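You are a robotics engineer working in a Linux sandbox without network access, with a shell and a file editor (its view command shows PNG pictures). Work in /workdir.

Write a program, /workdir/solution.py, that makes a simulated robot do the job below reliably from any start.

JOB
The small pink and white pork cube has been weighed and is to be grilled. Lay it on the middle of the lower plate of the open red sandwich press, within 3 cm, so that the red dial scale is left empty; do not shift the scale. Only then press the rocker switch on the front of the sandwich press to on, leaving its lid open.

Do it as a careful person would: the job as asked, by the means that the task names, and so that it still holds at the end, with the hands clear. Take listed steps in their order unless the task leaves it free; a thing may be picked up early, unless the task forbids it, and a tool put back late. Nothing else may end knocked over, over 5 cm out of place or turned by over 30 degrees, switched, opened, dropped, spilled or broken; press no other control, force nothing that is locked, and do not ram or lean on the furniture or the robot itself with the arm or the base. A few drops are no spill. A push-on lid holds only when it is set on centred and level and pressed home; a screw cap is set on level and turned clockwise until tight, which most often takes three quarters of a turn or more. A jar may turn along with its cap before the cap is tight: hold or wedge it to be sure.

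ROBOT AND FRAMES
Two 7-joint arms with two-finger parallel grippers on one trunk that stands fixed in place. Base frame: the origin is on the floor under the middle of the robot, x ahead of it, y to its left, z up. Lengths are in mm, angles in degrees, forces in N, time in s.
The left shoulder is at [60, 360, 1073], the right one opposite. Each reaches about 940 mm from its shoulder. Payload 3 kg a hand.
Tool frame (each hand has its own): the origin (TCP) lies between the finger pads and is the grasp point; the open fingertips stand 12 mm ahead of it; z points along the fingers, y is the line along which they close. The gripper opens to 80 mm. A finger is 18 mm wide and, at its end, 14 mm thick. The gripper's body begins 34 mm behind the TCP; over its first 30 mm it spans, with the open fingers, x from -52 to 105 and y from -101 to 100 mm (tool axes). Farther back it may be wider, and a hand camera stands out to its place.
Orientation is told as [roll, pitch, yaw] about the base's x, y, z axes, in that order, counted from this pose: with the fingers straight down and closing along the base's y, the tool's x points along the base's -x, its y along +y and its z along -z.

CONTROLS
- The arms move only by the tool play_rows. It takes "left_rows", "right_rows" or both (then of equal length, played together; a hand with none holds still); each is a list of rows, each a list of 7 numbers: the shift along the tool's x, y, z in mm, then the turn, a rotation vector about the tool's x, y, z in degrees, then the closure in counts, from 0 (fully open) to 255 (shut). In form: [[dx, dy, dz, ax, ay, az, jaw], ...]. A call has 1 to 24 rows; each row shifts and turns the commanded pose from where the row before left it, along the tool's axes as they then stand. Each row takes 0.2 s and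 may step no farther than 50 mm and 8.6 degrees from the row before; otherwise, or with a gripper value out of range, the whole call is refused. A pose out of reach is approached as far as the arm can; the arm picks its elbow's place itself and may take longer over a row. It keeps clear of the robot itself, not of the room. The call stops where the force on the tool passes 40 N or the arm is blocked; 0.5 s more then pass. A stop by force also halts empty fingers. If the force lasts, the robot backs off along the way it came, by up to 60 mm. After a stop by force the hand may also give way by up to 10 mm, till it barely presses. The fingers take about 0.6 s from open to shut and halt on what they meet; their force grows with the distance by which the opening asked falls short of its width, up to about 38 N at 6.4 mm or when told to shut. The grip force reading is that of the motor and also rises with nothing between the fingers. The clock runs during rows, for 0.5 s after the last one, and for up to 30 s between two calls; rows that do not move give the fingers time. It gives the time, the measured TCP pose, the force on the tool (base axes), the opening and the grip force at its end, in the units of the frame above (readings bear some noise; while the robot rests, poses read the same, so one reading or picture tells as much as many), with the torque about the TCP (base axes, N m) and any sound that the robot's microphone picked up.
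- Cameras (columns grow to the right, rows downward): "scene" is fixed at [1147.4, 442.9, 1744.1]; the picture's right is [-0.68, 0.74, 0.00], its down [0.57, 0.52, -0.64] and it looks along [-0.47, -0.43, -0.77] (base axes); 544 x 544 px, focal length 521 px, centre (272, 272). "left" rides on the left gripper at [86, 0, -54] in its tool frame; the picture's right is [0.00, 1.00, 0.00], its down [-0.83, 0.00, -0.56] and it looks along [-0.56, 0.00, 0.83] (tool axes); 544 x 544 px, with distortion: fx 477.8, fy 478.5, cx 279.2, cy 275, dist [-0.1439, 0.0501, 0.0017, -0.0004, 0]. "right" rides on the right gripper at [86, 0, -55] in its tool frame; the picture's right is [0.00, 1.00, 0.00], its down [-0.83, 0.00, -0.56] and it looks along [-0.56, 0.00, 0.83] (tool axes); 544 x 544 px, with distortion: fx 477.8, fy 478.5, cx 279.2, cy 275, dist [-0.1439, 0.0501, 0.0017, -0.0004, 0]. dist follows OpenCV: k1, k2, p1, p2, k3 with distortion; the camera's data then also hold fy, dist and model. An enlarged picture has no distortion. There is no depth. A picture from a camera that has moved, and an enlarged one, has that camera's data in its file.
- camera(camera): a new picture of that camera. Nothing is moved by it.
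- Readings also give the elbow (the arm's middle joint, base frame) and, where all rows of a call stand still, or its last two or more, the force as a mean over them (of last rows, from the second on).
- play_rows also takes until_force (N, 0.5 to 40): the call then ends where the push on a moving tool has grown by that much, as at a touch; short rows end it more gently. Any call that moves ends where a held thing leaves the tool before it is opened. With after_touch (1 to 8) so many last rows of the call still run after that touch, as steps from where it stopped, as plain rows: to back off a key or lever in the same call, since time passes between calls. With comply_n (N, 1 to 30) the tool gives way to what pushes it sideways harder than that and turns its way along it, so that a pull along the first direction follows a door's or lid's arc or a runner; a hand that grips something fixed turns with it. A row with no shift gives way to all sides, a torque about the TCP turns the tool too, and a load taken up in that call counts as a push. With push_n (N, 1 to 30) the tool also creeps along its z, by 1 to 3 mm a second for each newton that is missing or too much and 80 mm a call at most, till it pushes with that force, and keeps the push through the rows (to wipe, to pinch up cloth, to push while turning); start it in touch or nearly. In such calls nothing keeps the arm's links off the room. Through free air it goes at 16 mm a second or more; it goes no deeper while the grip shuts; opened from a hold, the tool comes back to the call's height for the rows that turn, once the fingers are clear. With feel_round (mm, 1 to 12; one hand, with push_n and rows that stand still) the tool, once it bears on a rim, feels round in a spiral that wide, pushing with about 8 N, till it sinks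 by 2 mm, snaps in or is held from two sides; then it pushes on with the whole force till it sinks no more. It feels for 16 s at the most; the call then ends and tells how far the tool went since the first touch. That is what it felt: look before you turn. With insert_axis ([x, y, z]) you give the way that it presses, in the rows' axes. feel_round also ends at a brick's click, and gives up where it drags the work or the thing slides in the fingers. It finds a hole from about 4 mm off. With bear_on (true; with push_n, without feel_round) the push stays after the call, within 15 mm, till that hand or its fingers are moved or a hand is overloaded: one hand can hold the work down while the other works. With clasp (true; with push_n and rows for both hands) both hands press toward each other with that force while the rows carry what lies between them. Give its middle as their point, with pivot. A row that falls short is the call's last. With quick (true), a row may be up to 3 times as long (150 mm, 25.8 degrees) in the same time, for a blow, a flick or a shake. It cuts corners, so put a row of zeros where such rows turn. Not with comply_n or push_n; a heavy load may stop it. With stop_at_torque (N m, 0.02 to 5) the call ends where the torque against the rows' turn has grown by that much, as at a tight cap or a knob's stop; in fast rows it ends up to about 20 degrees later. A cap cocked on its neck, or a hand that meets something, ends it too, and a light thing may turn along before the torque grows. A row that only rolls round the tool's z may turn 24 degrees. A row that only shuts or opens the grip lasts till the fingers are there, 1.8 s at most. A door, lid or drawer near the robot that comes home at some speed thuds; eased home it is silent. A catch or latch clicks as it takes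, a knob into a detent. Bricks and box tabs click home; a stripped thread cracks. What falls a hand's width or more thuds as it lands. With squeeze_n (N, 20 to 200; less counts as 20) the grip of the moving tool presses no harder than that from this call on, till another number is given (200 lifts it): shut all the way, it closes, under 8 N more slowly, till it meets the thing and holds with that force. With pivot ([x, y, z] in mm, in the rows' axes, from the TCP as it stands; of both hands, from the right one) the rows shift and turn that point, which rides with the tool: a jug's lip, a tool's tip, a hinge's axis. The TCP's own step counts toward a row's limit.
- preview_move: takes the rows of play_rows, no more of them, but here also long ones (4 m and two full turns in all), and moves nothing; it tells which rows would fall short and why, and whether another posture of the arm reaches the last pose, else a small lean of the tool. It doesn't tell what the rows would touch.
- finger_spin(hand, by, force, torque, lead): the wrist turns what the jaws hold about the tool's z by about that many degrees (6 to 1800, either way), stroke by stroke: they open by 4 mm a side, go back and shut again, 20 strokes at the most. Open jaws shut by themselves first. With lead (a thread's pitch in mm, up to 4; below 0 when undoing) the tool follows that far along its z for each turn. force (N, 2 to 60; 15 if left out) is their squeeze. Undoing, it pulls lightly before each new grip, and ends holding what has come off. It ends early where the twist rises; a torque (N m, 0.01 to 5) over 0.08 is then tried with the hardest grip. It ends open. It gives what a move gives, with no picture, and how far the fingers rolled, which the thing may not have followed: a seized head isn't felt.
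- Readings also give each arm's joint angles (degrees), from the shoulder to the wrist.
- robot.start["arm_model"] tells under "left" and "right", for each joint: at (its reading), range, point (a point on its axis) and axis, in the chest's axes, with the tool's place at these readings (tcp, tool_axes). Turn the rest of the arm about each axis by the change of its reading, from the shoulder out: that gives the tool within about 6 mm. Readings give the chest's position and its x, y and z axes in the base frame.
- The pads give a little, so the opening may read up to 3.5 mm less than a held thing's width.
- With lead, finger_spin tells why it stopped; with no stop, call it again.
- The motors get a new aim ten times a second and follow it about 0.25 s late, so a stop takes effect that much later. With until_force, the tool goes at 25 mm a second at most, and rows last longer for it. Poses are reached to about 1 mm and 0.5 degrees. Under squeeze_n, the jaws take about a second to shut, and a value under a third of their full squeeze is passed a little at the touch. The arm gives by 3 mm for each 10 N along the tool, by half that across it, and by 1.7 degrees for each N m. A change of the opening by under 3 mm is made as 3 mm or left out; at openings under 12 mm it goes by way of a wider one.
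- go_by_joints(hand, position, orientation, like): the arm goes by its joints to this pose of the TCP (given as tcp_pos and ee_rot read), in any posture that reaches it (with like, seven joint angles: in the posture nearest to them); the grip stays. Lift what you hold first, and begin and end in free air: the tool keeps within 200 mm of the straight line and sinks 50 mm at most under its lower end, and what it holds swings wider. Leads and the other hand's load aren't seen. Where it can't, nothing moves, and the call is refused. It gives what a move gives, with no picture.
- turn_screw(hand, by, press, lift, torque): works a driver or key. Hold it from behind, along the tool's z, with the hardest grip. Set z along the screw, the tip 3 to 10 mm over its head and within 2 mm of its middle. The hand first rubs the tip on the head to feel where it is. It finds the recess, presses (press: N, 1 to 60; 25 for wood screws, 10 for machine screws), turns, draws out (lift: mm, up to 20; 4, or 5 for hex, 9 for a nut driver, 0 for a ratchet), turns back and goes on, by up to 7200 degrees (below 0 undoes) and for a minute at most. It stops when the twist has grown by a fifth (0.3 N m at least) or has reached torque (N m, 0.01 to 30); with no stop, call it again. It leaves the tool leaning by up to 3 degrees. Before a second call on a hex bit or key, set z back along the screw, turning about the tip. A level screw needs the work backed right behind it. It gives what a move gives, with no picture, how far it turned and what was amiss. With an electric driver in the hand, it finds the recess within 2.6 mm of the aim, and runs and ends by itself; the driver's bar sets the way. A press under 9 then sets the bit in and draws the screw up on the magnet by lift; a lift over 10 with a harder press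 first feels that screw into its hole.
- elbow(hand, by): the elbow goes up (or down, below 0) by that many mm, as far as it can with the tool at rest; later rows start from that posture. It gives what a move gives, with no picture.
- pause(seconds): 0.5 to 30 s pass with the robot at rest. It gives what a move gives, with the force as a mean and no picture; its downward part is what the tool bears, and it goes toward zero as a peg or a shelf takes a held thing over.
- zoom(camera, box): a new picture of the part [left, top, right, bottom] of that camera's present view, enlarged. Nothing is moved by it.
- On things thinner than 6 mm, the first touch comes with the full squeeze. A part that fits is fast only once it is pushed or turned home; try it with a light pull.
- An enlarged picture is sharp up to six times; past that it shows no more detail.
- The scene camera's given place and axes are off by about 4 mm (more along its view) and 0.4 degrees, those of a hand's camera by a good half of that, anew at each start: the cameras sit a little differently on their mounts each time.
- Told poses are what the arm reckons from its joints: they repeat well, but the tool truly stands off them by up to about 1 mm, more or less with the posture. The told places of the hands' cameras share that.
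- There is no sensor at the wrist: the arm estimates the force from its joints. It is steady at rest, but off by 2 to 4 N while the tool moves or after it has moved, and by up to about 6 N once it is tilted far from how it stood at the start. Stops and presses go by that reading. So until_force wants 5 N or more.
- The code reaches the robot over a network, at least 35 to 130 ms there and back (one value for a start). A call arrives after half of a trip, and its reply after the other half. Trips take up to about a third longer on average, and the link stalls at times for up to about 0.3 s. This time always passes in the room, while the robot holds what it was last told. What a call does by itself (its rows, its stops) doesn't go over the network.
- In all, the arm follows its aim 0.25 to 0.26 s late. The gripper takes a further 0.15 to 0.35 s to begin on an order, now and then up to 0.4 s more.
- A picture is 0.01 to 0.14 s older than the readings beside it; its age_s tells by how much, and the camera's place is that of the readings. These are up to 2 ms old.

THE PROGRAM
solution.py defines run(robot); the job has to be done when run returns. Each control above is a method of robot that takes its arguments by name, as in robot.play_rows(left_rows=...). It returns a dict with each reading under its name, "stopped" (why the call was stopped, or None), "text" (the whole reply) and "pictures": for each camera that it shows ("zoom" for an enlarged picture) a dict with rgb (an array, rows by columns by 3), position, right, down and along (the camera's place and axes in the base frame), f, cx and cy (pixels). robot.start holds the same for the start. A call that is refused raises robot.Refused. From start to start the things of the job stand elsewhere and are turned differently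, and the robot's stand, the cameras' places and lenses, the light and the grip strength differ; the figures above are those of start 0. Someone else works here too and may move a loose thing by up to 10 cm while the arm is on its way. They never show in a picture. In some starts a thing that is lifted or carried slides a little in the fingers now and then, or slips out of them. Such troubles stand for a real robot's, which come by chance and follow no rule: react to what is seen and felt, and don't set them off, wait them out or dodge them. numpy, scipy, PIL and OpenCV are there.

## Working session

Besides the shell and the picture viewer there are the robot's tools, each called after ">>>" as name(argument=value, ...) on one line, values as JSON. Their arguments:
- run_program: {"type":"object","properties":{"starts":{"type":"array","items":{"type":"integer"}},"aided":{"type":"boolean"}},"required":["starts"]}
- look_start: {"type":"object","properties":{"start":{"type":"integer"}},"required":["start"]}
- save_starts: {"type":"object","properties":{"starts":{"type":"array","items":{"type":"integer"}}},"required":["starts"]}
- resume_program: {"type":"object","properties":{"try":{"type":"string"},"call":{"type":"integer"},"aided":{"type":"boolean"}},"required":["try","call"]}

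Start 0 reads:
t: 0.0
left_tcp_pos: [554.4, 273.1, 1255.6]
left_ee_rot: [0.0, 0.0, -0.1]
left_wrist_force: [0.0, 0.0, 0.0]
left_torque: [0.0, 0.0, 0.0]
left_grip_width: 80.0
left_gripper_force: 0.0
left_joint angles: [4.4, -10.1, 5.0, 102.8, 0.9, 87.2, 9.2]
left_elbow: [84.9, 350.9, 1399.0]
right_tcp_pos: [561.4, -245.5, 1239.8]
right_ee_rot: [0.0, 0.0, -0.1]
right_wrist_force: [0.0, 0.0, 0.0]
right_torque: [0.0, 0.0, 0.0]
right_grip_width: 80.0
right_gripper_force: 0.0
right_joint angles: [6.5, -8.2, 5.8, 103.1, 0.8, 85.1, 12.2]
right_elbow: [95.0, -348.1, 1397.0]
chest position: [-0.1, 0.1, 1073.0]
chest axes: [[1.0, -0.0004, 0.0], [0.0004, 1.0, 0.0], [0.0, 0.0, 1.0]]
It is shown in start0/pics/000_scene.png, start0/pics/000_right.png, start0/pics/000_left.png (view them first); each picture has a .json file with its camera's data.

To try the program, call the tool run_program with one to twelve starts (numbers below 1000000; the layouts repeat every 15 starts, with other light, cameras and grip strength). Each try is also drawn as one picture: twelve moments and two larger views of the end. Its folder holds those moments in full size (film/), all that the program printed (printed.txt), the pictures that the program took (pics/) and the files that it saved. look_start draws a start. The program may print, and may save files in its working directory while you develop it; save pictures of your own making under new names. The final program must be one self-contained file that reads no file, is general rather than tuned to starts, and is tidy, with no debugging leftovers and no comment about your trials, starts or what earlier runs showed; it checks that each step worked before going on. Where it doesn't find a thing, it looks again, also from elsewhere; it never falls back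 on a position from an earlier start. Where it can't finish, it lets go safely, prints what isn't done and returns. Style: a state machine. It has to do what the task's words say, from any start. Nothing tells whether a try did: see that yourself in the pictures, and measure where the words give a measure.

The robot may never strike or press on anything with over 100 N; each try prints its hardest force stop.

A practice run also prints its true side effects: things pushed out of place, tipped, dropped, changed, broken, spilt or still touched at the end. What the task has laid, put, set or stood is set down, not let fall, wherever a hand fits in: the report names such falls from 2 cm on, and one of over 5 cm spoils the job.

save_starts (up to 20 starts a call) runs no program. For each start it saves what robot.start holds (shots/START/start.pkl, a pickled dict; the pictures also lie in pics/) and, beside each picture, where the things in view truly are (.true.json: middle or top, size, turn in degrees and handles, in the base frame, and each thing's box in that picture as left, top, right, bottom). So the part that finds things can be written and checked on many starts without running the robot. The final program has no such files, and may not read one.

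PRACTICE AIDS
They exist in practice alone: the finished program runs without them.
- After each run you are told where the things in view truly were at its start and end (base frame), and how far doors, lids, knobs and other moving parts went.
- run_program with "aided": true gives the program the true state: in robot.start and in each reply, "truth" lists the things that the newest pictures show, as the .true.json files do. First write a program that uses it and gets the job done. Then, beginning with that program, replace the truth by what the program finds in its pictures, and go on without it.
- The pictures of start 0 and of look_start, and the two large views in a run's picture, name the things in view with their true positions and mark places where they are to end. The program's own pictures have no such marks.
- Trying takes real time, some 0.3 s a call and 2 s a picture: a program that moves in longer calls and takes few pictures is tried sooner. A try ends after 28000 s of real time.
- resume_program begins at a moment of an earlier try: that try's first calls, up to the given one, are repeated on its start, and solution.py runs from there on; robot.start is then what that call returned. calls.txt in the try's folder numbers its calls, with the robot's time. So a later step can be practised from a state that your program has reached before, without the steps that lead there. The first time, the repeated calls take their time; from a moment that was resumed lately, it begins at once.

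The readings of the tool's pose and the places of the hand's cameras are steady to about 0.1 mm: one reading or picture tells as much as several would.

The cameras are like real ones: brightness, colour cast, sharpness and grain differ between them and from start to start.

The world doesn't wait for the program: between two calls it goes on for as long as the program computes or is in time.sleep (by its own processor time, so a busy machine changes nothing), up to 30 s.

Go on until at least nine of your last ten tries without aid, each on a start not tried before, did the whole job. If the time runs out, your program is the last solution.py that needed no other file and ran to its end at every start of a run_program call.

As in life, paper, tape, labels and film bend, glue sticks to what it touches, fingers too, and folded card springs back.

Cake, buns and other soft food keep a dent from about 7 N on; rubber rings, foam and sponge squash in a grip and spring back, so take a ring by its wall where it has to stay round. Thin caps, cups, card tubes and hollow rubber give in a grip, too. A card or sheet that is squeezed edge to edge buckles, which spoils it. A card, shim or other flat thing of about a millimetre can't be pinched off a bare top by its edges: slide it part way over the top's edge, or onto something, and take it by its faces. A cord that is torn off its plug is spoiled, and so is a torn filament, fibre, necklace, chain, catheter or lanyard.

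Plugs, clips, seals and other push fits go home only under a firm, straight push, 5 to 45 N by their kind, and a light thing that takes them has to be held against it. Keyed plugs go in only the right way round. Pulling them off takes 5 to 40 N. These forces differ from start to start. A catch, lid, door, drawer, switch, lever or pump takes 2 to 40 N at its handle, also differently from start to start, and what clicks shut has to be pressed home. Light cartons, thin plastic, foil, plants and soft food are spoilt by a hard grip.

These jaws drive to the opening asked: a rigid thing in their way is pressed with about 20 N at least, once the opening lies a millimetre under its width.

```bash
cd /workdir; ls -laR . | head -50; cat start0/pics/*.json; python3 -c "import numpy,scipy,cv2,PIL;print(numpy.__version__,scipy.__version__,cv2.__version__,PIL.__version__)"; nproc
```

```text
.:
total 16
drwxr-xr-x  4 agent agent 4096 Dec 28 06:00 .
drwxr-xr-x 22 root  root  4096 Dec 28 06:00 ..
drwxr-xr-x  2 agent agent 4096 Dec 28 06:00 pics
drwxr-xr-x  3 agent agent 4096 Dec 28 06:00 start0

./pics:
total 8
drwxr-xr-x 2 agent agent 4096 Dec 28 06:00 .
drwxr-xr-x 4 agent agent 4096 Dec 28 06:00 ..

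./start0:
total 12
drwxr-xr-x 3 agent agent 4096 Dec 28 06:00 .
drwxr-xr-x 4 agent agent 4096 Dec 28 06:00 ..
drwxr-xr-x 2 agent agent 4096 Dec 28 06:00 pics

./start0/pics:
total 1172
drwxr-xr-x 2 agent agent   4096 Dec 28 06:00 .
drwxr-xr-x 3 agent agent   4096 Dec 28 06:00 ..
-rw-r--r-- 1 agent agent    272 Jan  1  1970 000_left.json
-rw-r--r-- 1 agent agent 375425 Jan  1  1970 000_left.png
-rw-r--r-- 1 agent agent    273 Jan  1  1970 000_right.json
-rw-r--r-- 1 agent agent 377849 Jan  1  1970 000_right.png
-rw-r--r-- 1 agent agent    196 Jan  1  1970 000_scene.json
-rw-r--r-- 1 agent agent 419346 Jan  1  1970 000_scene.png
{"position": [468.3, 273.2, 1309.8], "right": [0.0022, 1.0, -0.0003], "down": [0.827, -0.0017, 0.5621], "along": [0.5621, -0.0015, -0.827], "f": 477.8, "cx": 279.2, "cy": 275.0, "fy": 478.5, "dist": [-0.1439, 0.0501, 0.0017, -0.0004, 0], "model": "radial", "age_s": 0.026}{"position": [474.8, -245.8, 1294.2], "right": [0.002, 1.0, -0.0004], "down": [0.8273, -0.0014, 0.5618], "along": [0.5618, -0.0015, -0.8273], "f": 477.8, "cx": 279.2, "cy": 275.0, "fy": 478.5, "dist": [-0.1439, 0.0501, 0.0017, -0.0004, 0], "model": "radial", "age_s": 0.05}{"position": [1147.4, 442.9, 1744.1], "right": [-0.6759, 0.737, 0.0], "down": [0.5678, 0.5207, -0.6376], "along": [-0.4699, -0.4309, -0.7704], "f": 520.8, "cx": 272.0, "cy": 272.0, "age_s": 0.026}2.3.5 1.16.1 4.12.0 12.3.0
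2
```

View /workdir/start0/pics/000_scene.png

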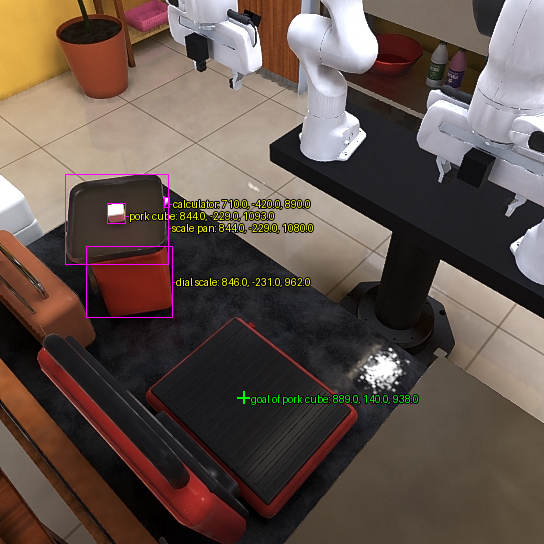

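View /workdir/start0/pics/000_right.png

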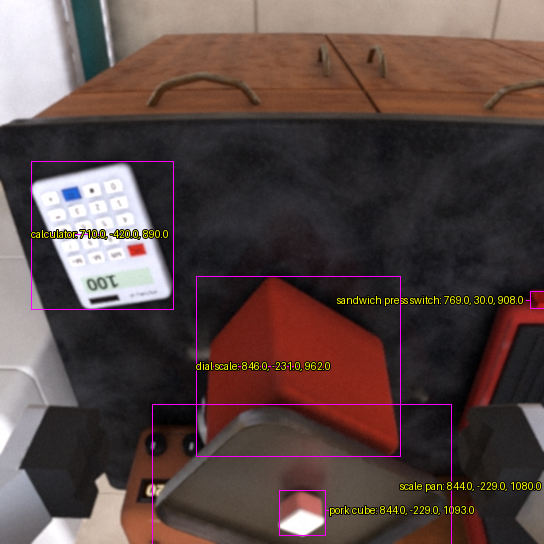

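View /workdir/start0/pics/000_left.png

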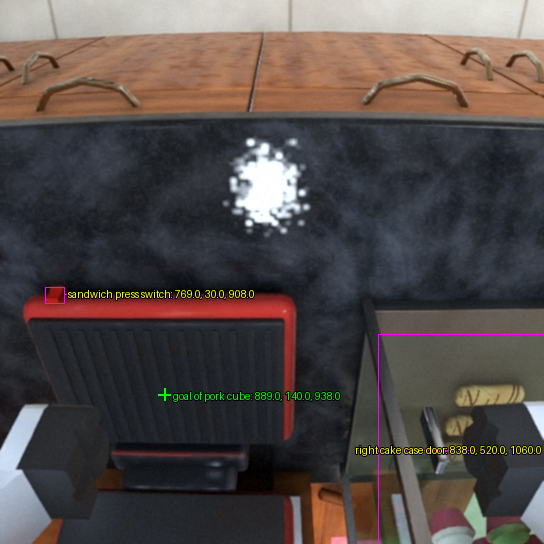

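>>> save_starts(starts=[0,1,2,3,4,5,6,7,8,9,10,11,12,13,14,15,16,17,18,19])

```text
shots/0: start.pkl, pics/000_scene.true.json, pics/000_right.true.json, pics/000_left.true.json
shots/1: start.pkl, pics/000_scene.true.json, pics/000_right.true.json, pics/000_left.true.json
shots/2: start.pkl, pics/000_scene.true.json, pics/000_right.true.json, pics/000_left.true.json
shots/3: start.pkl, pics/000_scene.true.json, pics/000_right.true.json, pics/000_left.true.json
shots/4: start.pkl, pics/000_scene.true.json, pics/000_right.true.json, pics/000_left.true.json
shots/5: start.pkl, pics/000_scene.true.json, pics/000_right.true.json, pics/000_left.true.json
shots/6: start.pkl, pics/000_scene.true.json, pics/000_right.true.json, pics/000_left.true.json
shots/7: start.pkl, pics/000_scene.true.json, pics/000_right.true.json, pics/000_left.true.json
shots/8: start.pkl, pics/000_scene.true.json, pics/000_right.true.json, pics/000_left.true.json
shots/9: start.pkl, pics/000_scene.true.json, pics/000_right.true.json, pics/000_left.true.json
shots/10: start.pkl, pics/000_scene.true.json, pics/000_right.true.json, pics/000_left.true.json
shots/11: start.pkl, pics/000_scene.true.json, pics/000_right.true.json, pics/000_left.true.json
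shots/12: start.pkl, pics/000_scene.true.json, pics/000_right.true.json, pics/000_left.true.json
shots/13: start.pkl, pics/000_scene.true.json, pics/000_right.true.json, pics/000_left.true.json
shots/14: start.pkl, pics/000_scene.true.json, pics/000_right.true.json, pics/000_left.true.json
shots/15: start.pkl, pics/000_scene.true.json, pics/000_right.true.json, pics/000_left.true.json
shots/16: start.pkl, pics/000_scene.true.json, pics/000_right.true.json, pics/000_left.true.json
shots/17: start.pkl, pics/000_scene.true.json, pics/000_right.true.json, pics/000_left.true.json
shots/18: start.pkl, pics/000_scene.true.json, pics/000_right.true.json, pics/000_left.true.json
shots/19: start.pkl, pics/000_scene.true.json, pics/000_right.true.json, pics/000_left.true.json
```

```bash
cd /workdir; ls -R shots/0; for f in shots/0/pics/*.true.json; do echo $f; cat $f; echo; done; python3 -c "
import pickle
d=pickle.load(open('shots/0/start.pkl','rb'))
for k,v in d.items():
    if k=='pictures':
        for c,p in v.items(): print(c,{kk:(vv if kk!='rgb' else vv.shape) for kk,vv in p.items()})
    else: print(k,repr(v))
"
```

```text
shots/0:
pics
start.pkl

shots/0/pics:
000_left.json
000_left.png
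000_left.true.json
000_right.json
000_right.png
000_right.true.json
000_scene.json
000_scene.png
000_scene.true.json
shots/0/pics/000_left.true.json
{"time_s": 0.0, "things": [{"name": "pork cube", "centre": [844.0, -229.0, 1093.0], "size": [28.0, 26.0, 24.0], "yaw": -36.0, "tilt": 0, "foot_top_z": [1081.0, 1105.0]}, {"name": "second sandwich press plate", "top": [889.0, 140.0, 938.0], "size": [250.0, 179.0], "yaw": -90.0}, {"name": "sandwich press switch", "centre": [769.0, 30.0, 908.0], "handles": [[767.0, 30.0, 901.0]], "moves": "turns", "axis": [0.0, -1.0, 0.0], "pivot": [771.0, 30.0, 908.0], "now": -7.0, "shut_open": [-7.0, 7.0], "box": [45, 287, 64, 303]}, {"name": "dial scale", "centre": [846.0, -231.0, 962.0], "size": [160.0, 135.0, 165.0], "yaw": 54.0, "tilt": 0, "foot_top_z": [880.0, 1045.0]}, {"name": "scale pan", "centre": [844.0, -229.0, 1080.0], "moves": "slides", "axis": [0.0, 0.0, -1.0], "now": 0.2, "shut_open": [-3.0, 24.0]}, {"name": "calculator", "centre": [710.0, -420.0, 890.0], "size": [100.0, 145.0, 20.0], "yaw": -80.0, "tilt": 0, "foot_top_z": [880.0, 900.0]}, {"name": "right cake case door", "centre": [838.0, 520.0, 1060.0], "handles": [[825.0, 410.0, 1050.0]], "moves": "slides", "axis": [0.0, 1.0, 0.0], "now": 0.0, "shut_open": [0.0, 240.0], "box": [378, 334, 570, 566]}]}
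shots/0/pics/000_right.true.json
{"time_s": 0.0, "things": [{"name": "pork cube", "centre": [844.0, -229.0, 1093.0], "size": [28.0, 26.0, 24.0], "yaw": -36.0, "tilt": 0, "foot_top_z": [1081.0, 1105.0], "box": [279, 490, 325, 535]}, {"name": "second sandwich press plate", "top": [889.0, 140.0, 938.0], "size": [250.0, 179.0], "yaw": -90.0}, {"name": "sandwich press switch", "centre": [769.0, 30.0, 908.0], "handles": [[767.0, 30.0, 901.0]], "moves": "turns", "axis": [0.0, -1.0, 0.0], "pivot": [771.0, 30.0, 908.0], "now": -7.0, "shut_open": [-7.0, 7.0], "box": [530, 291, 551, 308]}, {"name": "dial scale", "centre": [846.0, -231.0, 962.0], "size": [160.0, 135.0, 165.0], "yaw": 54.0, "tilt": 0, "foot_top_z": [880.0, 1045.0], "box": [196, 276, 400, 456]}, {"name": "scale pan", "centre": [844.0, -229.0, 1080.0], "moves": "slides", "axis": [0.0, 0.0, -1.0], "now": 0.2, "shut_open": [-3.0, 24.0], "box": [152, 404, 451, 566]}, {"name": "calculator", "centre": [710.0, -420.0, 890.0], "size": [100.0, 145.0, 20.0], "yaw": -80.0, "tilt": 0, "foot_top_z": [880.0, 900.0], "box": [31, 161, 173, 309]}, {"name": "right cake case door", "centre": [838.0, 520.0, 1060.0], "handles": [[825.0, 410.0, 1050.0]], "moves": "slides", "axis": [0.0, 1.0, 0.0], "now": 0.0, "shut_open": [0.0, 240.0]}]}
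shots/0/pics/000_scene.true.json
{"time_s": 0.0, "things": [{"name": "pork cube", "centre": [844.0, -229.0, 1093.0], "size": [28.0, 26.0, 24.0], "yaw": -36.0, "tilt": 0, "foot_top_z": [1081.0, 1105.0], "box": [107, 203, 125, 223]}, {"name": "second sandwich press plate", "top": [889.0, 140.0, 938.0], "size": [250.0, 179.0], "yaw": -90.0}, {"name": "sandwich press switch", "centre": [769.0, 30.0, 908.0], "handles": [[767.0, 30.0, 901.0]], "moves": "turns", "axis": [0.0, -1.0, 0.0], "pivot": [771.0, 30.0, 908.0], "now": -7.0, "shut_open": [-7.0, 7.0]}, {"name": "dial scale", "centre": [846.0, -231.0, 962.0], "size": [160.0, 135.0, 165.0], "yaw": 54.0, "tilt": 0, "foot_top_z": [880.0, 1045.0], "box": [86, 246, 172, 317]}, {"name": "scale pan", "centre": [844.0, -229.0, 1080.0], "moves": "slides", "axis": [0.0, 0.0, -1.0], "now": 0.2, "shut_open": [-3.0, 24.0], "box": [65, 174, 168, 264]}, {"name": "calculator", "centre": [710.0, -420.0, 890.0], "size": [100.0, 145.0, 20.0], "yaw": -80.0, "tilt": 0, "foot_top_z": [880.0, 900.0], "box": [164, 197, 169, 207]}, {"name": "right cake case door", "centre": [838.0, 520.0, 1060.0], "handles": [[825.0, 410.0, 1050.0]], "moves": "slides", "axis": [0.0, 1.0, 0.0], "now": 0.0, "shut_open": [0.0, 240.0]}]}
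stopped None
text 't: 0.0\nleft_tcp_pos: [554.4, 273.1, 1255.6]\nleft_ee_rot: [0.0, 0.0, -0.1]\nleft_wrist_force: [0.0, 0.0, 0.0]\nleft_torque: [0.0, 0.0, 0.0]\nleft_grip_width: 80.0\nleft_gripper_force: 0.0\nleft_joint angles: [4.4, -10.1, 5.0, 102.8, 0.9, 87.2, 9.2]\nleft_elbow: [84.9, 350.9, 1399.0]\nright_tcp_pos: [561.4, -245.5, 1239.8]\nright_ee_rot: [0.0, 0.0, -0.1]\nright_wrist_force: [0.0, 0.0, 0.0]\nright_torque: [0.0, 0.0, 0.0]\nright_grip_width: 80.0\nright_gripper_force: 0.0\nright_joint angles: [6.5, -8.2, 5.8, 103.1, 0.8, 85.1, 12.2]\nright_elbow: [95.0, -348.1, 1397.0]\nchest position: [-0.1, 0.1, 1073.0]\nchest axes: [[1.0, -0.0004, 0.0], [0.0004, 1.0, 0.0], [0.0, 0.0, 1.0]]'
t 0.0
left_tcp_pos [554.4, 273.1, 1255.6]
left_ee_rot [0.0, 0.0, -0.1]
left_wrist_force [0.0, 0.0, 0.0]
left_torque [0.0, 0.0, 0.0]
left_grip_width 80.0
left_gripper_force 0.0
left_joint angles [4.4, -10.1, 5.0, 102.8, 0.9, 87.2, 9.2]
left_elbow [84.9, 350.9, 1399.0]
right_tcp_pos [561.4, -245.5, 1239.8]
right_ee_rot [0.0, 0.0, -0.1]
right_wrist_force [0.0, 0.0, 0.0]
right_torque [0.0, 0.0, 0.0]
right_grip_width 80.0
right_gripper_force 0.0
right_joint angles [6.5, -8.2, 5.8, 103.1, 0.8, 85.1, 12.2]
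right_elbow [95.0, -348.1, 1397.0]
chest position [-0.1, 0.1, 1073.0]
chest axes [[1.0, -0.0004, 0.0], [0.0004, 1.0, 0.0], [0.0, 0.0, 1.0]]
scene {'position': array([1147.4,  442.9, 1744.1]), 'right': array([-0.6759,  0.737 ,  0.    ]), 'down': array([ 0.5678,  0.5207, -0.6376]), 'along': array([-0.4699, -0.4309, -0.7704]), 'f': 520.8, 'cx': 272.0, 'cy': 272.0, 'age_s': 0.026, 'rgb': (544, 544, 3)}
right {'position': array([ 474.8, -245.8, 1294.2]), 'right': array([ 2.e-03,  1.e+00, -4.e-04]), 'down': array([ 0.8273, -0.0014,  0.5618]), 'along': array([ 0.5618, -0.0015, -0.8273]), 'f': 477.8, 'cx': 279.2, 'cy': 275.0, 'fy': 478.5, 'dist': array([-0.1439,  0.0501,  0.0017, -0.0004,  0.    ]), 'model': 'radial', 'age_s': 0.05, 'rgb': (544, 544, 3)}
left {'position': array([ 468.3,  273.2, 1309.8]), 'right': array([ 2.2e-03,  1.0e+00, -3.0e-04]), 'down': array([ 0.827 , -0.0017,  0.5621]), 'along': array([ 0.5621, -0.0015, -0.827 ]), 'f': 477.8, 'cx': 279.2, 'cy': 275.0, 'fy': 478.5, 'dist': array([-0.1439,  0.0501,  0.0017, -0.0004,  0.    ]), 'model': 'radial', 'age_s': 0.026, 'rgb': (544, 544, 3)}
arm_model {'left': {'at': [4.41, -10.1, 4.96, 102.81, 0.86, 87.25, 9.18], 'range': [[-164.0, 164.0], [-99.0, 99.0], [-164.0, 164.0], [6.0, 174.0], [-164.0, 164.0], [-33.0, 179.0], [-209.0, 119.0]], 'point': [[60.0, 360.0, 0.0], [60.0, 360.0, 0.0], [4.7, 364.3, 311.1], [84.9, 350.9, 325.5], [467.1, 287.4, 389.5], [467.1, 287.4, 389.5], [554.0, 273.3, 282.6]], 'axis': [[0.0, 0.0, -1.0], [0.0769, 0.997, 0.0], [0.1749, -0.0135, -0.9845], [0.1614, 0.9868, 0.0152], [-0.9859, 0.1606, 0.0478], [0.1607, 0.987, 0.0002], [-0.0002, -0.0002, 1.0]], 'slides': [False, False, False, False, False, False, False], 'tcp': [554.0, 273.3, 182.6], 'tool_axes': [[-1.0, 0.0011, -0.0002], [0.0011, 1.0,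 0.0002], [0.0002, 0.0002, -1.0]]}, 'right': {'at': [6.51, -8.23, 5.83, 103.1, 0.85, 85.1, 12.24], 'range': [[-164.0, 164.0], [-99.0, 99.0], [-164.0, 164.0], [6.0, 174.0], [-164.0, 164.0], [-33.0, 179.0], [-209.0, 119.0]], 'point': [[60.0, -360.0, 0.0], [60.0, -360.0, 0.0], [15.1, -365.1, 312.7], [94.8, -347.6, 324.5], [475.4, -264.0, 373.8], [475.4, -264.0, 373.8], [561.4, -245.4, 266.8]], 'axis': [[0.0, 0.0, 1.0], [-0.1134, 0.9936, 0.0], [-0.1422, -0.0162, 0.9897], [-0.2126, 0.977, -0.0145], [0.9738, 0.2107, -0.0856], [-0.2114, 0.9774, 0.0002], [-0.0003, 0.0001, -1.0]], 'slides': [False, False, False, False, False, False, False], 'tcp': [561.4, -245.4, 166.8], 'tool_axes': [[-1.0, 0.0006, 0.0003], [0.0006, 1.0, 0.0001], [-0.0003, 0.0001, -1.0]]}}
```

```bash
cd /workdir; mkdir -p dev; cat > dev/mont.py <<'E'
import pickle,numpy as np,cv2,sys
for cam in ['scene','left','right']:
    ims=[]
    for s in range(16):
        d=pickle.load(open(f'shots/{s}/start.pkl','rb'))
        im=d['pictures'][cam]['rgb'][:,:,::-1].copy()
        cv2.putText(im,str(s),(5,30),0,1,(0,255,0),2)
        ims.append(im)
    for h in range(2):
        I=ims[h*8:h*8+8]
        M=np.vstack([np.hstack(I[i*4:i*4+4]) for i in range(2)])
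        cv2.imwrite(f'dev/m_{cam}{h}.jpg',M)
E
python3 dev/mont.py
```

```text
(no output)
```

View /workdir/dev/m_scene0.jpg

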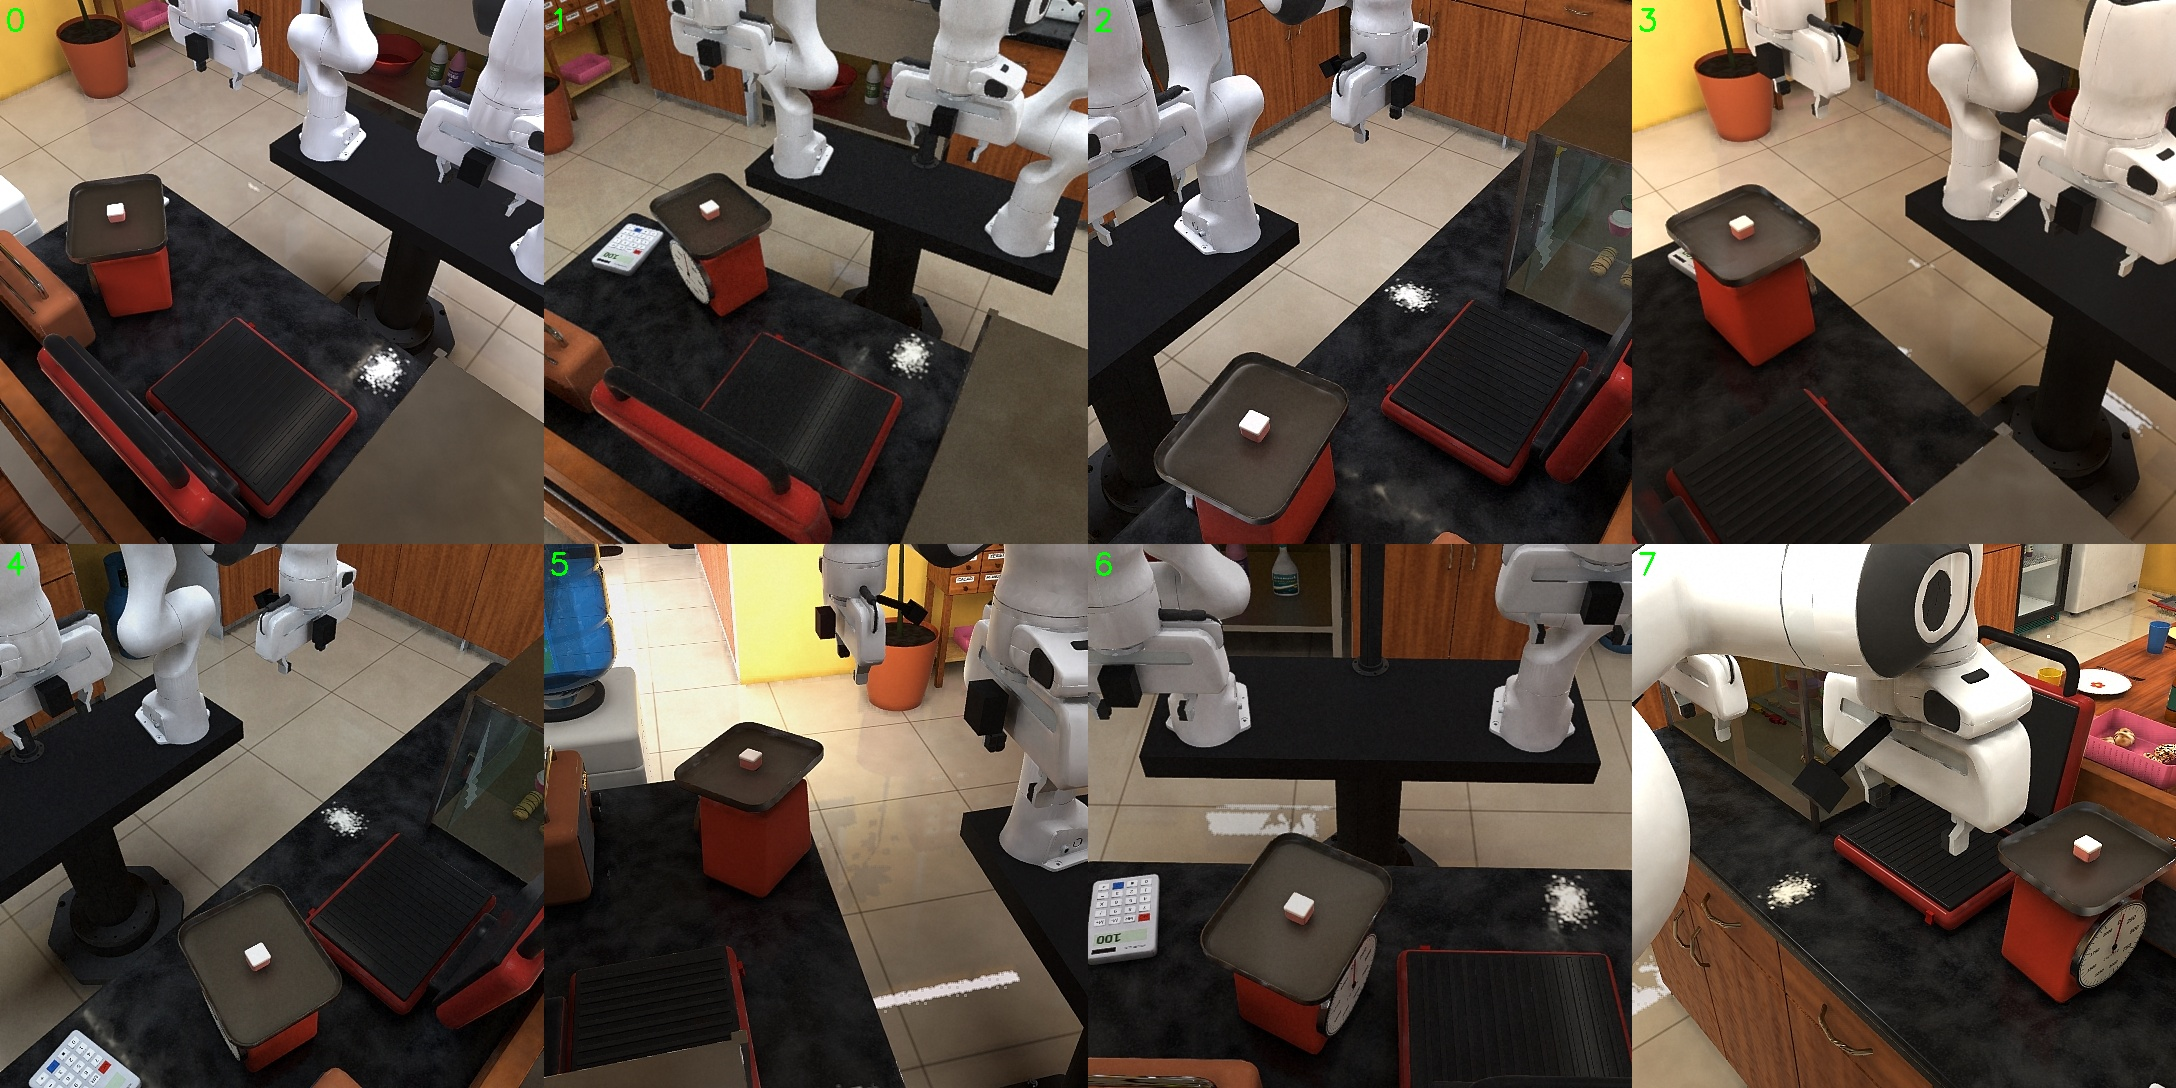

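View /workdir/dev/m_scene1.jpg

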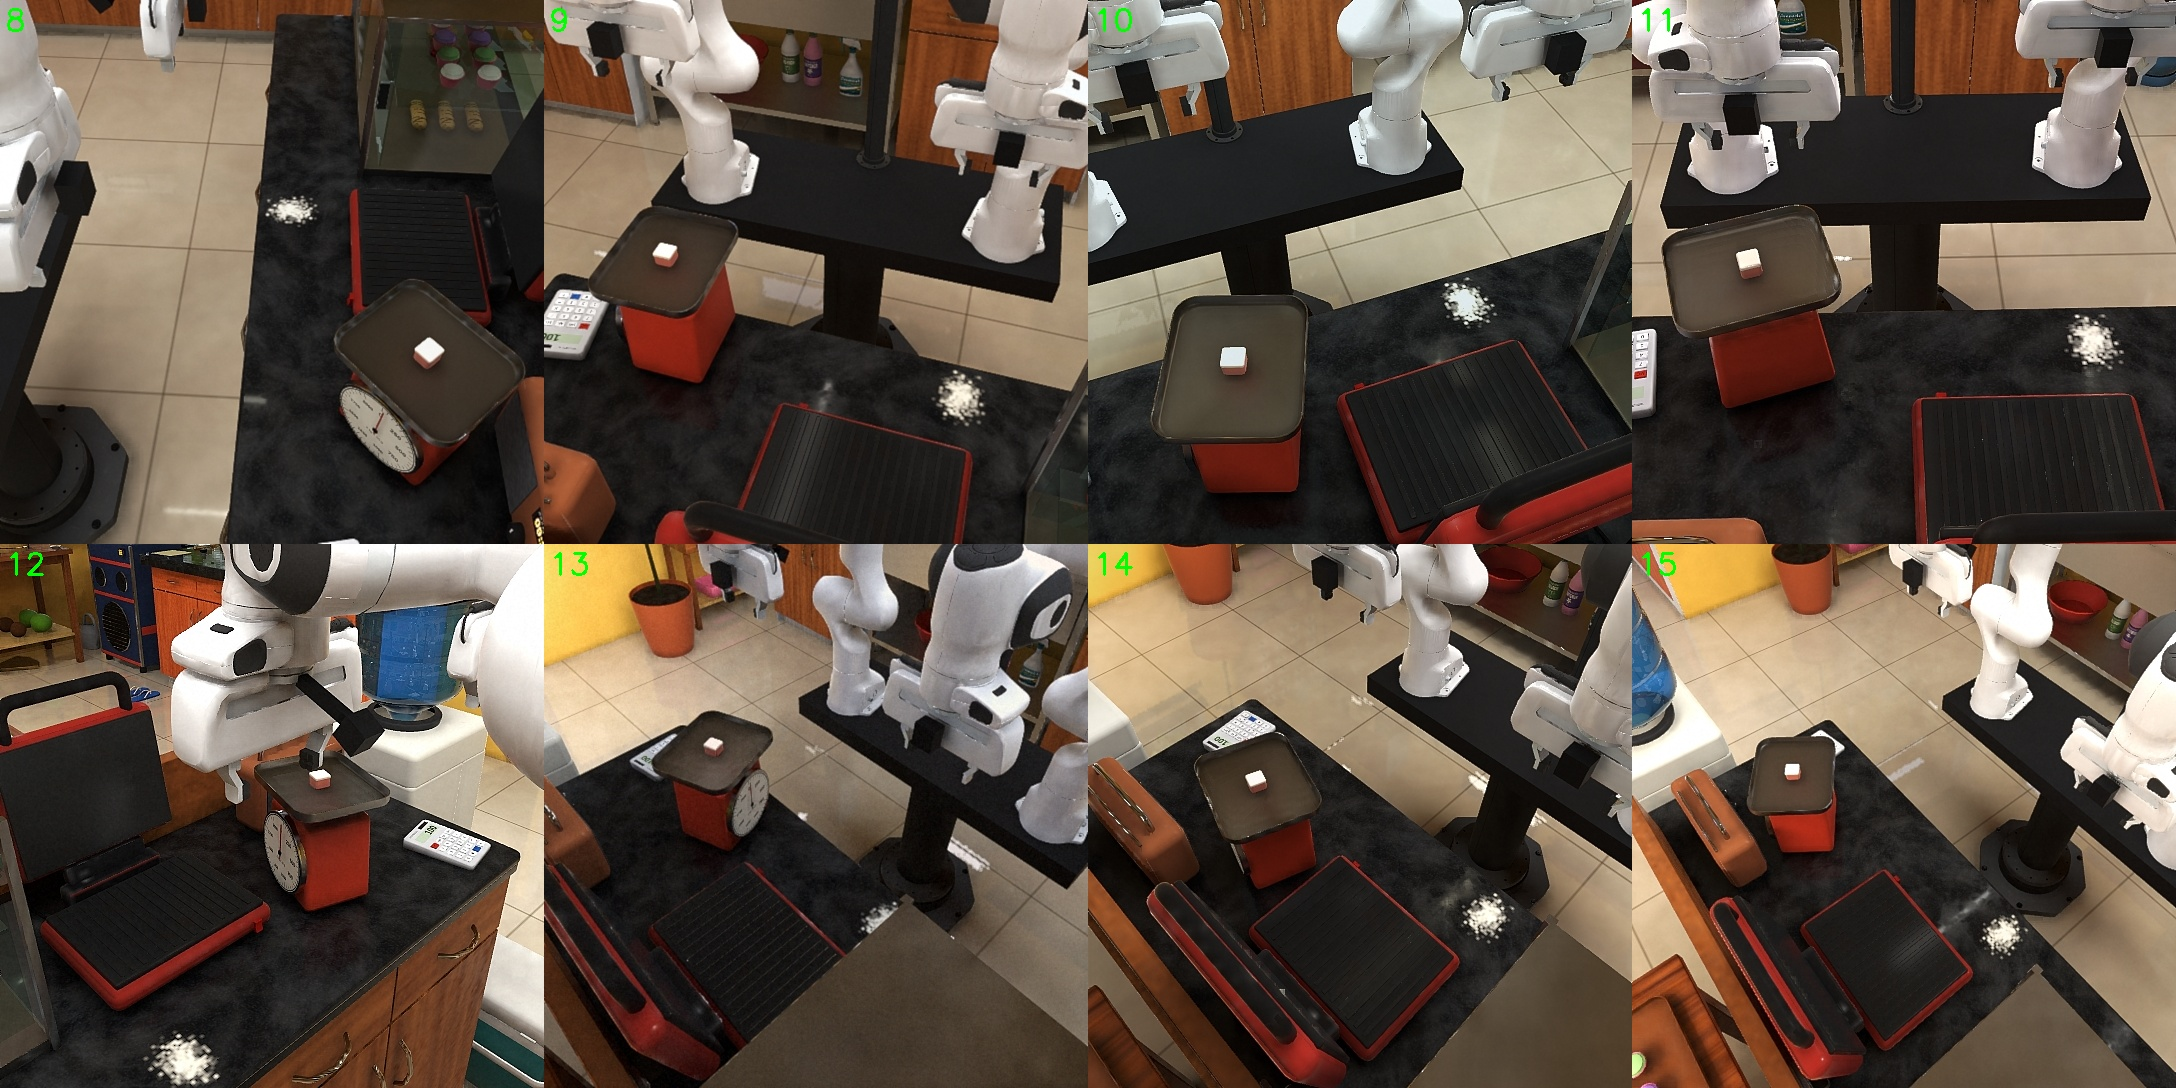

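```bash
cd /workdir; cat > dev/tab.py <<'E'
import json,pickle,sys
for s in range(20):
    t=json.load(open(f'shots/{s}/pics/000_scene.true.json'))['things']
    d=pickle.load(open(f'shots/{s}/start.pkl','rb'))
    print('---',s,d['left_tcp_pos'],d['right_tcp_pos'],d['chest position'],d['pictures']['scene']['position'],d['pictures']['scene']['f'])
    for x in t:
        if x['name'] in('pork cube','dial scale'): print('  ',x['name'],x['centre'],x['size'],x['yaw'],x['foot_top_z'],end='')
        elif 'plate' in x['name']: print('\n  ',x['name'],x['top'],x['size'],x['yaw'],end='')
        elif 'switch' in x['name']: print('  ',x['name'][-6:],x['centre'],x['axis'],x['now'],end='\n')
    print('   others',[x['name'] for x in t if x['name'] not in('pork cube','dial scale','scale pan') and 'press' not in x['name']])
E
python3 dev/tab.py
```

```text
--- 0 [554.4, 273.1, 1255.6] [561.4, -245.5, 1239.8] [-0.1, 0.1, 1073.0] [1147.4  442.9 1744.1] 520.8
   pork cube [844.0, -229.0, 1093.0] [28.0, 26.0, 24.0] -36.0 [1081.0, 1105.0]
   second sandwich press plate [889.0, 140.0, 938.0] [250.0, 179.0] -90.0   switch [769.0, 30.0, 908.0] [0.0, -1.0, 0.0] -7.0
   dial scale [846.0, -231.0, 962.0] [160.0, 135.0, 165.0] 54.0 [880.0, 1045.0]   others ['calculator', 'right cake case door']
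--- 1 [518.1, 207.3, 1251.7] [531.4, -206.3, 1271.5] [-0.0, -0.0, 1073.2] [1237.6  370.1 1711.7] 505.2
   pork cube [692.0, -161.0, 1093.0] [28.0, 26.0, 24.0] -21.0 [1081.0, 1105.0]
   second sandwich press plate [889.0, 140.0, 938.0] [250.0, 179.0] -90.0   switch [769.0, 30.0, 908.0] [0.0, -1.0, 0.0] -7.0
   dial scale [694.0, -162.0, 962.0] [160.0, 135.0, 165.0] 69.0 [880.0, 1045.0]   others []
--- 2 [553.1, 277.8, 1245.7] [505.3, -136.7, 1292.8] [-0.1, -0.1, 1073.0] [1074.9 -479.2 1738.8] 653.7
   pork cube [701.0, -183.0, 1093.0] [28.0, 26.0, 24.0] -170.0 [1081.0, 1105.0]
   second sandwich press plate [839.0, 190.0, 938.0] [250.0, 179.0] -90.0   switch [719.0, 80.0, 908.0] [0.0, -1.0, 0.0] -7.0
   dial scale [698.0, -184.0, 962.0] [160.0, 135.0, 165.0] -80.0 [880.0, 1045.0]   others ['right cake case door']
--- 3 [539.0, 257.3, 1227.2] [621.0, -190.8, 1265.4] [-0.0, -0.0, 1072.9] [1078.2  564.7 1684. ] 657.6
   pork cube [746.0, -190.0, 1093.0] [28.0, 26.0, 24.0] -178.0 [1081.0, 1105.0]
   second sandwich press plate [889.0, 140.0, 938.0] [250.0, 179.0] -90.0   switch [769.0, 30.0, 908.0] [0.0, -1.0, 0.0] -7.0
   dial scale [743.0, -190.0, 962.0] [160.0, 135.0, 165.0] -88.0 [880.0, 1045.0]   others ['right cake case door']
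--- 4 [538.1, 295.4, 1241.0] [466.8, -132.3, 1311.9] [-0.0, 0.0, 1073.1] [1069.3 -348.  1807.7] 565.5
   pork cube [826.0, -110.0, 1093.0] [28.0, 26.0, 24.0] -106.0 [1081.0, 1105.0]
   second sandwich press plate [889.0, 190.0, 938.0] [250.0, 179.0] -90.0   switch [769.0, 80.0, 908.0] [0.0, -1.0, 0.0] -7.0
   dial scale [825.0, -113.0, 962.0] [160.0, 135.0, 165.0] -16.0 [880.0, 1045.0]   others ['right cake case door']
--- 5 [461.3, 149.8, 1319.1] [494.4, -286.9, 1230.4] [-0.1, -0.2, 1073.0] [ 764.8  632.3 1666.9] 688.6
   pork cube [657.0, -267.0, 1093.0] [28.0, 26.0, 24.0] -44.0 [1081.0, 1105.0]
   second sandwich press plate [839.0, 90.0, 938.0] [250.0, 179.0] -90.0   switch [719.0, -20.0, 908.0] [0.0, -1.0, 0.0] -7.0
   dial scale [659.0, -269.0, 962.0] [160.0, 135.0, 165.0] 47.0 [880.0, 1045.0]   others ['calculator']
--- 6 [549.5, 232.2, 1324.4] [636.0, -257.5, 1277.3] [0.1, -0.0, 1073.1] [1241.9   -9.4 1789.8] 701.5
   pork cube [777.0, -84.0, 1093.0] [28.0, 26.0, 24.0] 64.0 [1081.0, 1105.0]
   second sandwich press plate [839.0, 190.0, 938.0] [250.0, 179.0] -90.0   switch [719.0, 80.0, 908.0] [0.0, -1.0, 0.0] -7.0
   dial scale [778.0, -82.0, 962.0] [160.0, 135.0, 165.0] 154.0 [880.0, 1045.0]   others ['calculator', 'radio volume knob']
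--- 7 [524.8, 280.8, 1228.3] [487.9, -175.6, 1315.5] [0.1, 0.1, 1073.1] [ 164.6 -509.6 1629.9] 660.4
   pork cube [824.0, -159.0, 1093.0] [28.0, 26.0, 24.0] -96.0 [1081.0, 1105.0]
   second sandwich press plate [839.0, 140.0, 938.0] [250.0, 179.0] -90.0   switch [719.0, 30.0, 908.0] [0.0, -1.0, 0.0] -7.0
   dial scale [824.0, -162.0, 962.0] [160.0, 135.0, 165.0] -6.0 [880.0, 1045.0]   others ['right cake case door', 'steamed cake']
--- 8 [477.6, 222.1, 1259.2] [432.8, -219.2, 1325.0] [0.0, -0.1, 1073.0] [ 665.6 -616.1 1786.2] 635.2
   pork cube [844.0, -187.0, 1093.0] [28.0, 26.0, 24.0] -137.0 [1081.0, 1105.0]
   second sandwich press plate [889.0, 140.0, 938.0] [250.0, 179.0] -90.0   switch [769.0, 30.0, 908.0] [0.0, -1.0, 0.0] -7.0
   dial scale [842.0, -189.0, 962.0] [160.0, 135.0, 165.0] -47.0 [880.0, 1045.0]   others []
--- 9 [484.7, 290.5, 1234.4] [535.8, -215.8, 1328.5] [-0.1, -0.1, 1073.1] [1226.9  242.8 1761.7] 637.5
   pork cube [638.0, -159.0, 1093.0] [28.0, 26.0, 24.0] -90.0 [1081.0, 1105.0]
   second sandwich press plate [839.0, 190.0, 938.0] [250.0, 179.0] -90.0   switch [719.0, 80.0, 908.0] [0.0, -1.0, 0.0] -7.0
   dial scale [638.0, -162.0, 962.0] [160.0, 135.0, 165.0] 0.0 [880.0, 1045.0]   others ['right cake case door']
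--- 10 [605.7, 303.9, 1292.5] [520.5, -153.2, 1305.2] [-0.1, -0.1, 1073.0] [1193.3 -139.9 1760.9] 665.0
   pork cube [738.0, -133.0, 1093.0] [28.0, 26.0, 24.0] -109.0 [1081.0, 1105.0]
   second sandwich press plate [839.0, 140.0, 938.0] [250.0, 179.0] -90.0   switch [719.0, 30.0, 908.0] [0.0, -1.0, 0.0] -7.0
   dial scale [737.0, -136.0, 962.0] [160.0, 135.0, 165.0] -19.0 [880.0, 1045.0]   others ['right cake case door', 'steamed cake']
--- 11 [488.4, 216.6, 1253.8] [567.7, -186.8, 1231.1] [0.1, 0.0, 1073.2] [1254.5  -34.  1777.5] 747.3
   pork cube [639.0, -207.0, 1093.0] [28.0, 26.0, 24.0] -163.0 [1081.0, 1105.0]
   second sandwich press plate [839.0, 140.0, 938.0] [250.0, 179.0] -90.0   switch [719.0, 30.0, 908.0] [0.0, -1.0, 0.0] -7.0
   dial scale [637.0, -208.0, 962.0] [160.0, 135.0, 165.0] -73.0 [880.0, 1045.0]   others ['calculator']
--- 12 [512.5, 194.8, 1310.2] [529.0, -234.8, 1280.8] [-0.0, -0.1, 1073.0] [ 125.2  569.  1569.8] 642.6
   pork cube [756.0, -144.0, 1093.0] [28.0, 26.0, 24.0] 71.0 [1081.0, 1105.0]
   second sandwich press plate [839.0, 140.0, 938.0] [250.0, 179.0] -90.0   switch [719.0, 30.0, 908.0] [0.0, -1.0, 0.0] -7.0
   dial scale [757.0, -142.0, 962.0] [160.0, 135.0, 165.0] 161.0 [880.0, 1045.0]   others []
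--- 13 [586.9, 298.0, 1239.1] [548.0, -198.7, 1282.7] [0.1, 0.0, 1072.9] [1087.9  576.8 1713.5] 504.5
   pork cube [724.0, -96.0, 1093.0] [28.0, 26.0, 24.0] 110.0 [1081.0, 1105.0]
   second sandwich press plate [889.0, 190.0, 938.0] [250.0, 179.0] -90.0   switch [769.0, 80.0, 908.0] [0.0, -1.0, 0.0] -7.0
   dial scale [723.0, -94.0, 962.0] [160.0, 135.0, 165.0] -160.0 [880.0, 1045.0]   others ['right cake case door']
--- 14 [609.2, 293.8, 1286.8] [558.4, -160.0, 1299.8] [0.0, -0.0, 1073.1] [1082.9  398.6 1771.7] 530.7
   pork cube [804.0, -125.0, 1093.0] [28.0, 26.0, 24.0] -18.0 [1081.0, 1105.0]
   second sandwich press plate [839.0, 140.0, 938.0] [250.0, 179.0] -90.0   switch [719.0, 30.0, 908.0] [0.0, -1.0, 0.0] -7.0
   dial scale [806.0, -126.0, 962.0] [160.0, 135.0, 165.0] 72.0 [880.0, 1045.0]   others ['right cake case door', 'steamed cake']
--- 15 [505.2, 250.8, 1225.9] [470.7, -254.5, 1327.4] [-0.0, 0.0, 1073.1] [1044.1  388.8 1844.3] 462.9
   pork cube [844.0, -229.0, 1093.0] [28.0, 26.0, 24.0] -36.0 [1081.0, 1105.0]
   second sandwich press plate [889.0, 140.0, 938.0] [250.0, 179.0] -90.0   switch [769.0, 30.0, 908.0] [0.0, -1.0, 0.0] -7.0
   dial scale [846.0, -231.0, 962.0] [160.0, 135.0, 165.0] 54.0 [880.0, 1045.0]   others []
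--- 16 [544.0, 286.7, 1249.1] [461.6, -240.4, 1322.5] [-0.2, -0.1, 1073.0] [1277.2 -154.6 1753.7] 720.7
   pork cube [692.0, -161.0, 1093.0] [28.0, 26.0, 24.0] -21.0 [1081.0, 1105.0]
   second sandwich press plate [889.0, 140.0, 938.0] [250.0, 179.0] -90.0   switch [769.0, 30.0, 908.0] [0.0, -1.0, 0.0] -7.0
   dial scale [694.0, -162.0, 962.0] [160.0, 135.0, 165.0] 69.0 [880.0, 1045.0]   others ['right cake case door']
--- 17 [621.4, 253.2, 1232.4] [551.5, -230.4, 1315.6] [-0.1, -0.0, 1073.0] [ 100.3  952.6 1768.6] 747.3
   pork cube [701.0, -183.0, 1093.0] [28.0, 26.0, 24.0] -170.0 [1081.0, 1105.0]
   second sandwich press plate [839.0, 190.0, 938.0] [250.0, 179.0] -90.0   switch [719.0, 80.0, 908.0] [0.0, -1.0, 0.0] -7.0
   dial scale [699.0, -183.0, 962.0] [160.0, 135.0, 165.0] -80.0 [880.0, 1045.0]Traceback (most recent call last):
  File "/workdir/dev/tab.py", line 8, in <module>
    elif 'plate' in x['name']: print('\n  ',x['name'],x['top'],x['size'],x['yaw'],end='')
                                                      ~^^^^^^^
KeyError: 'top'
```

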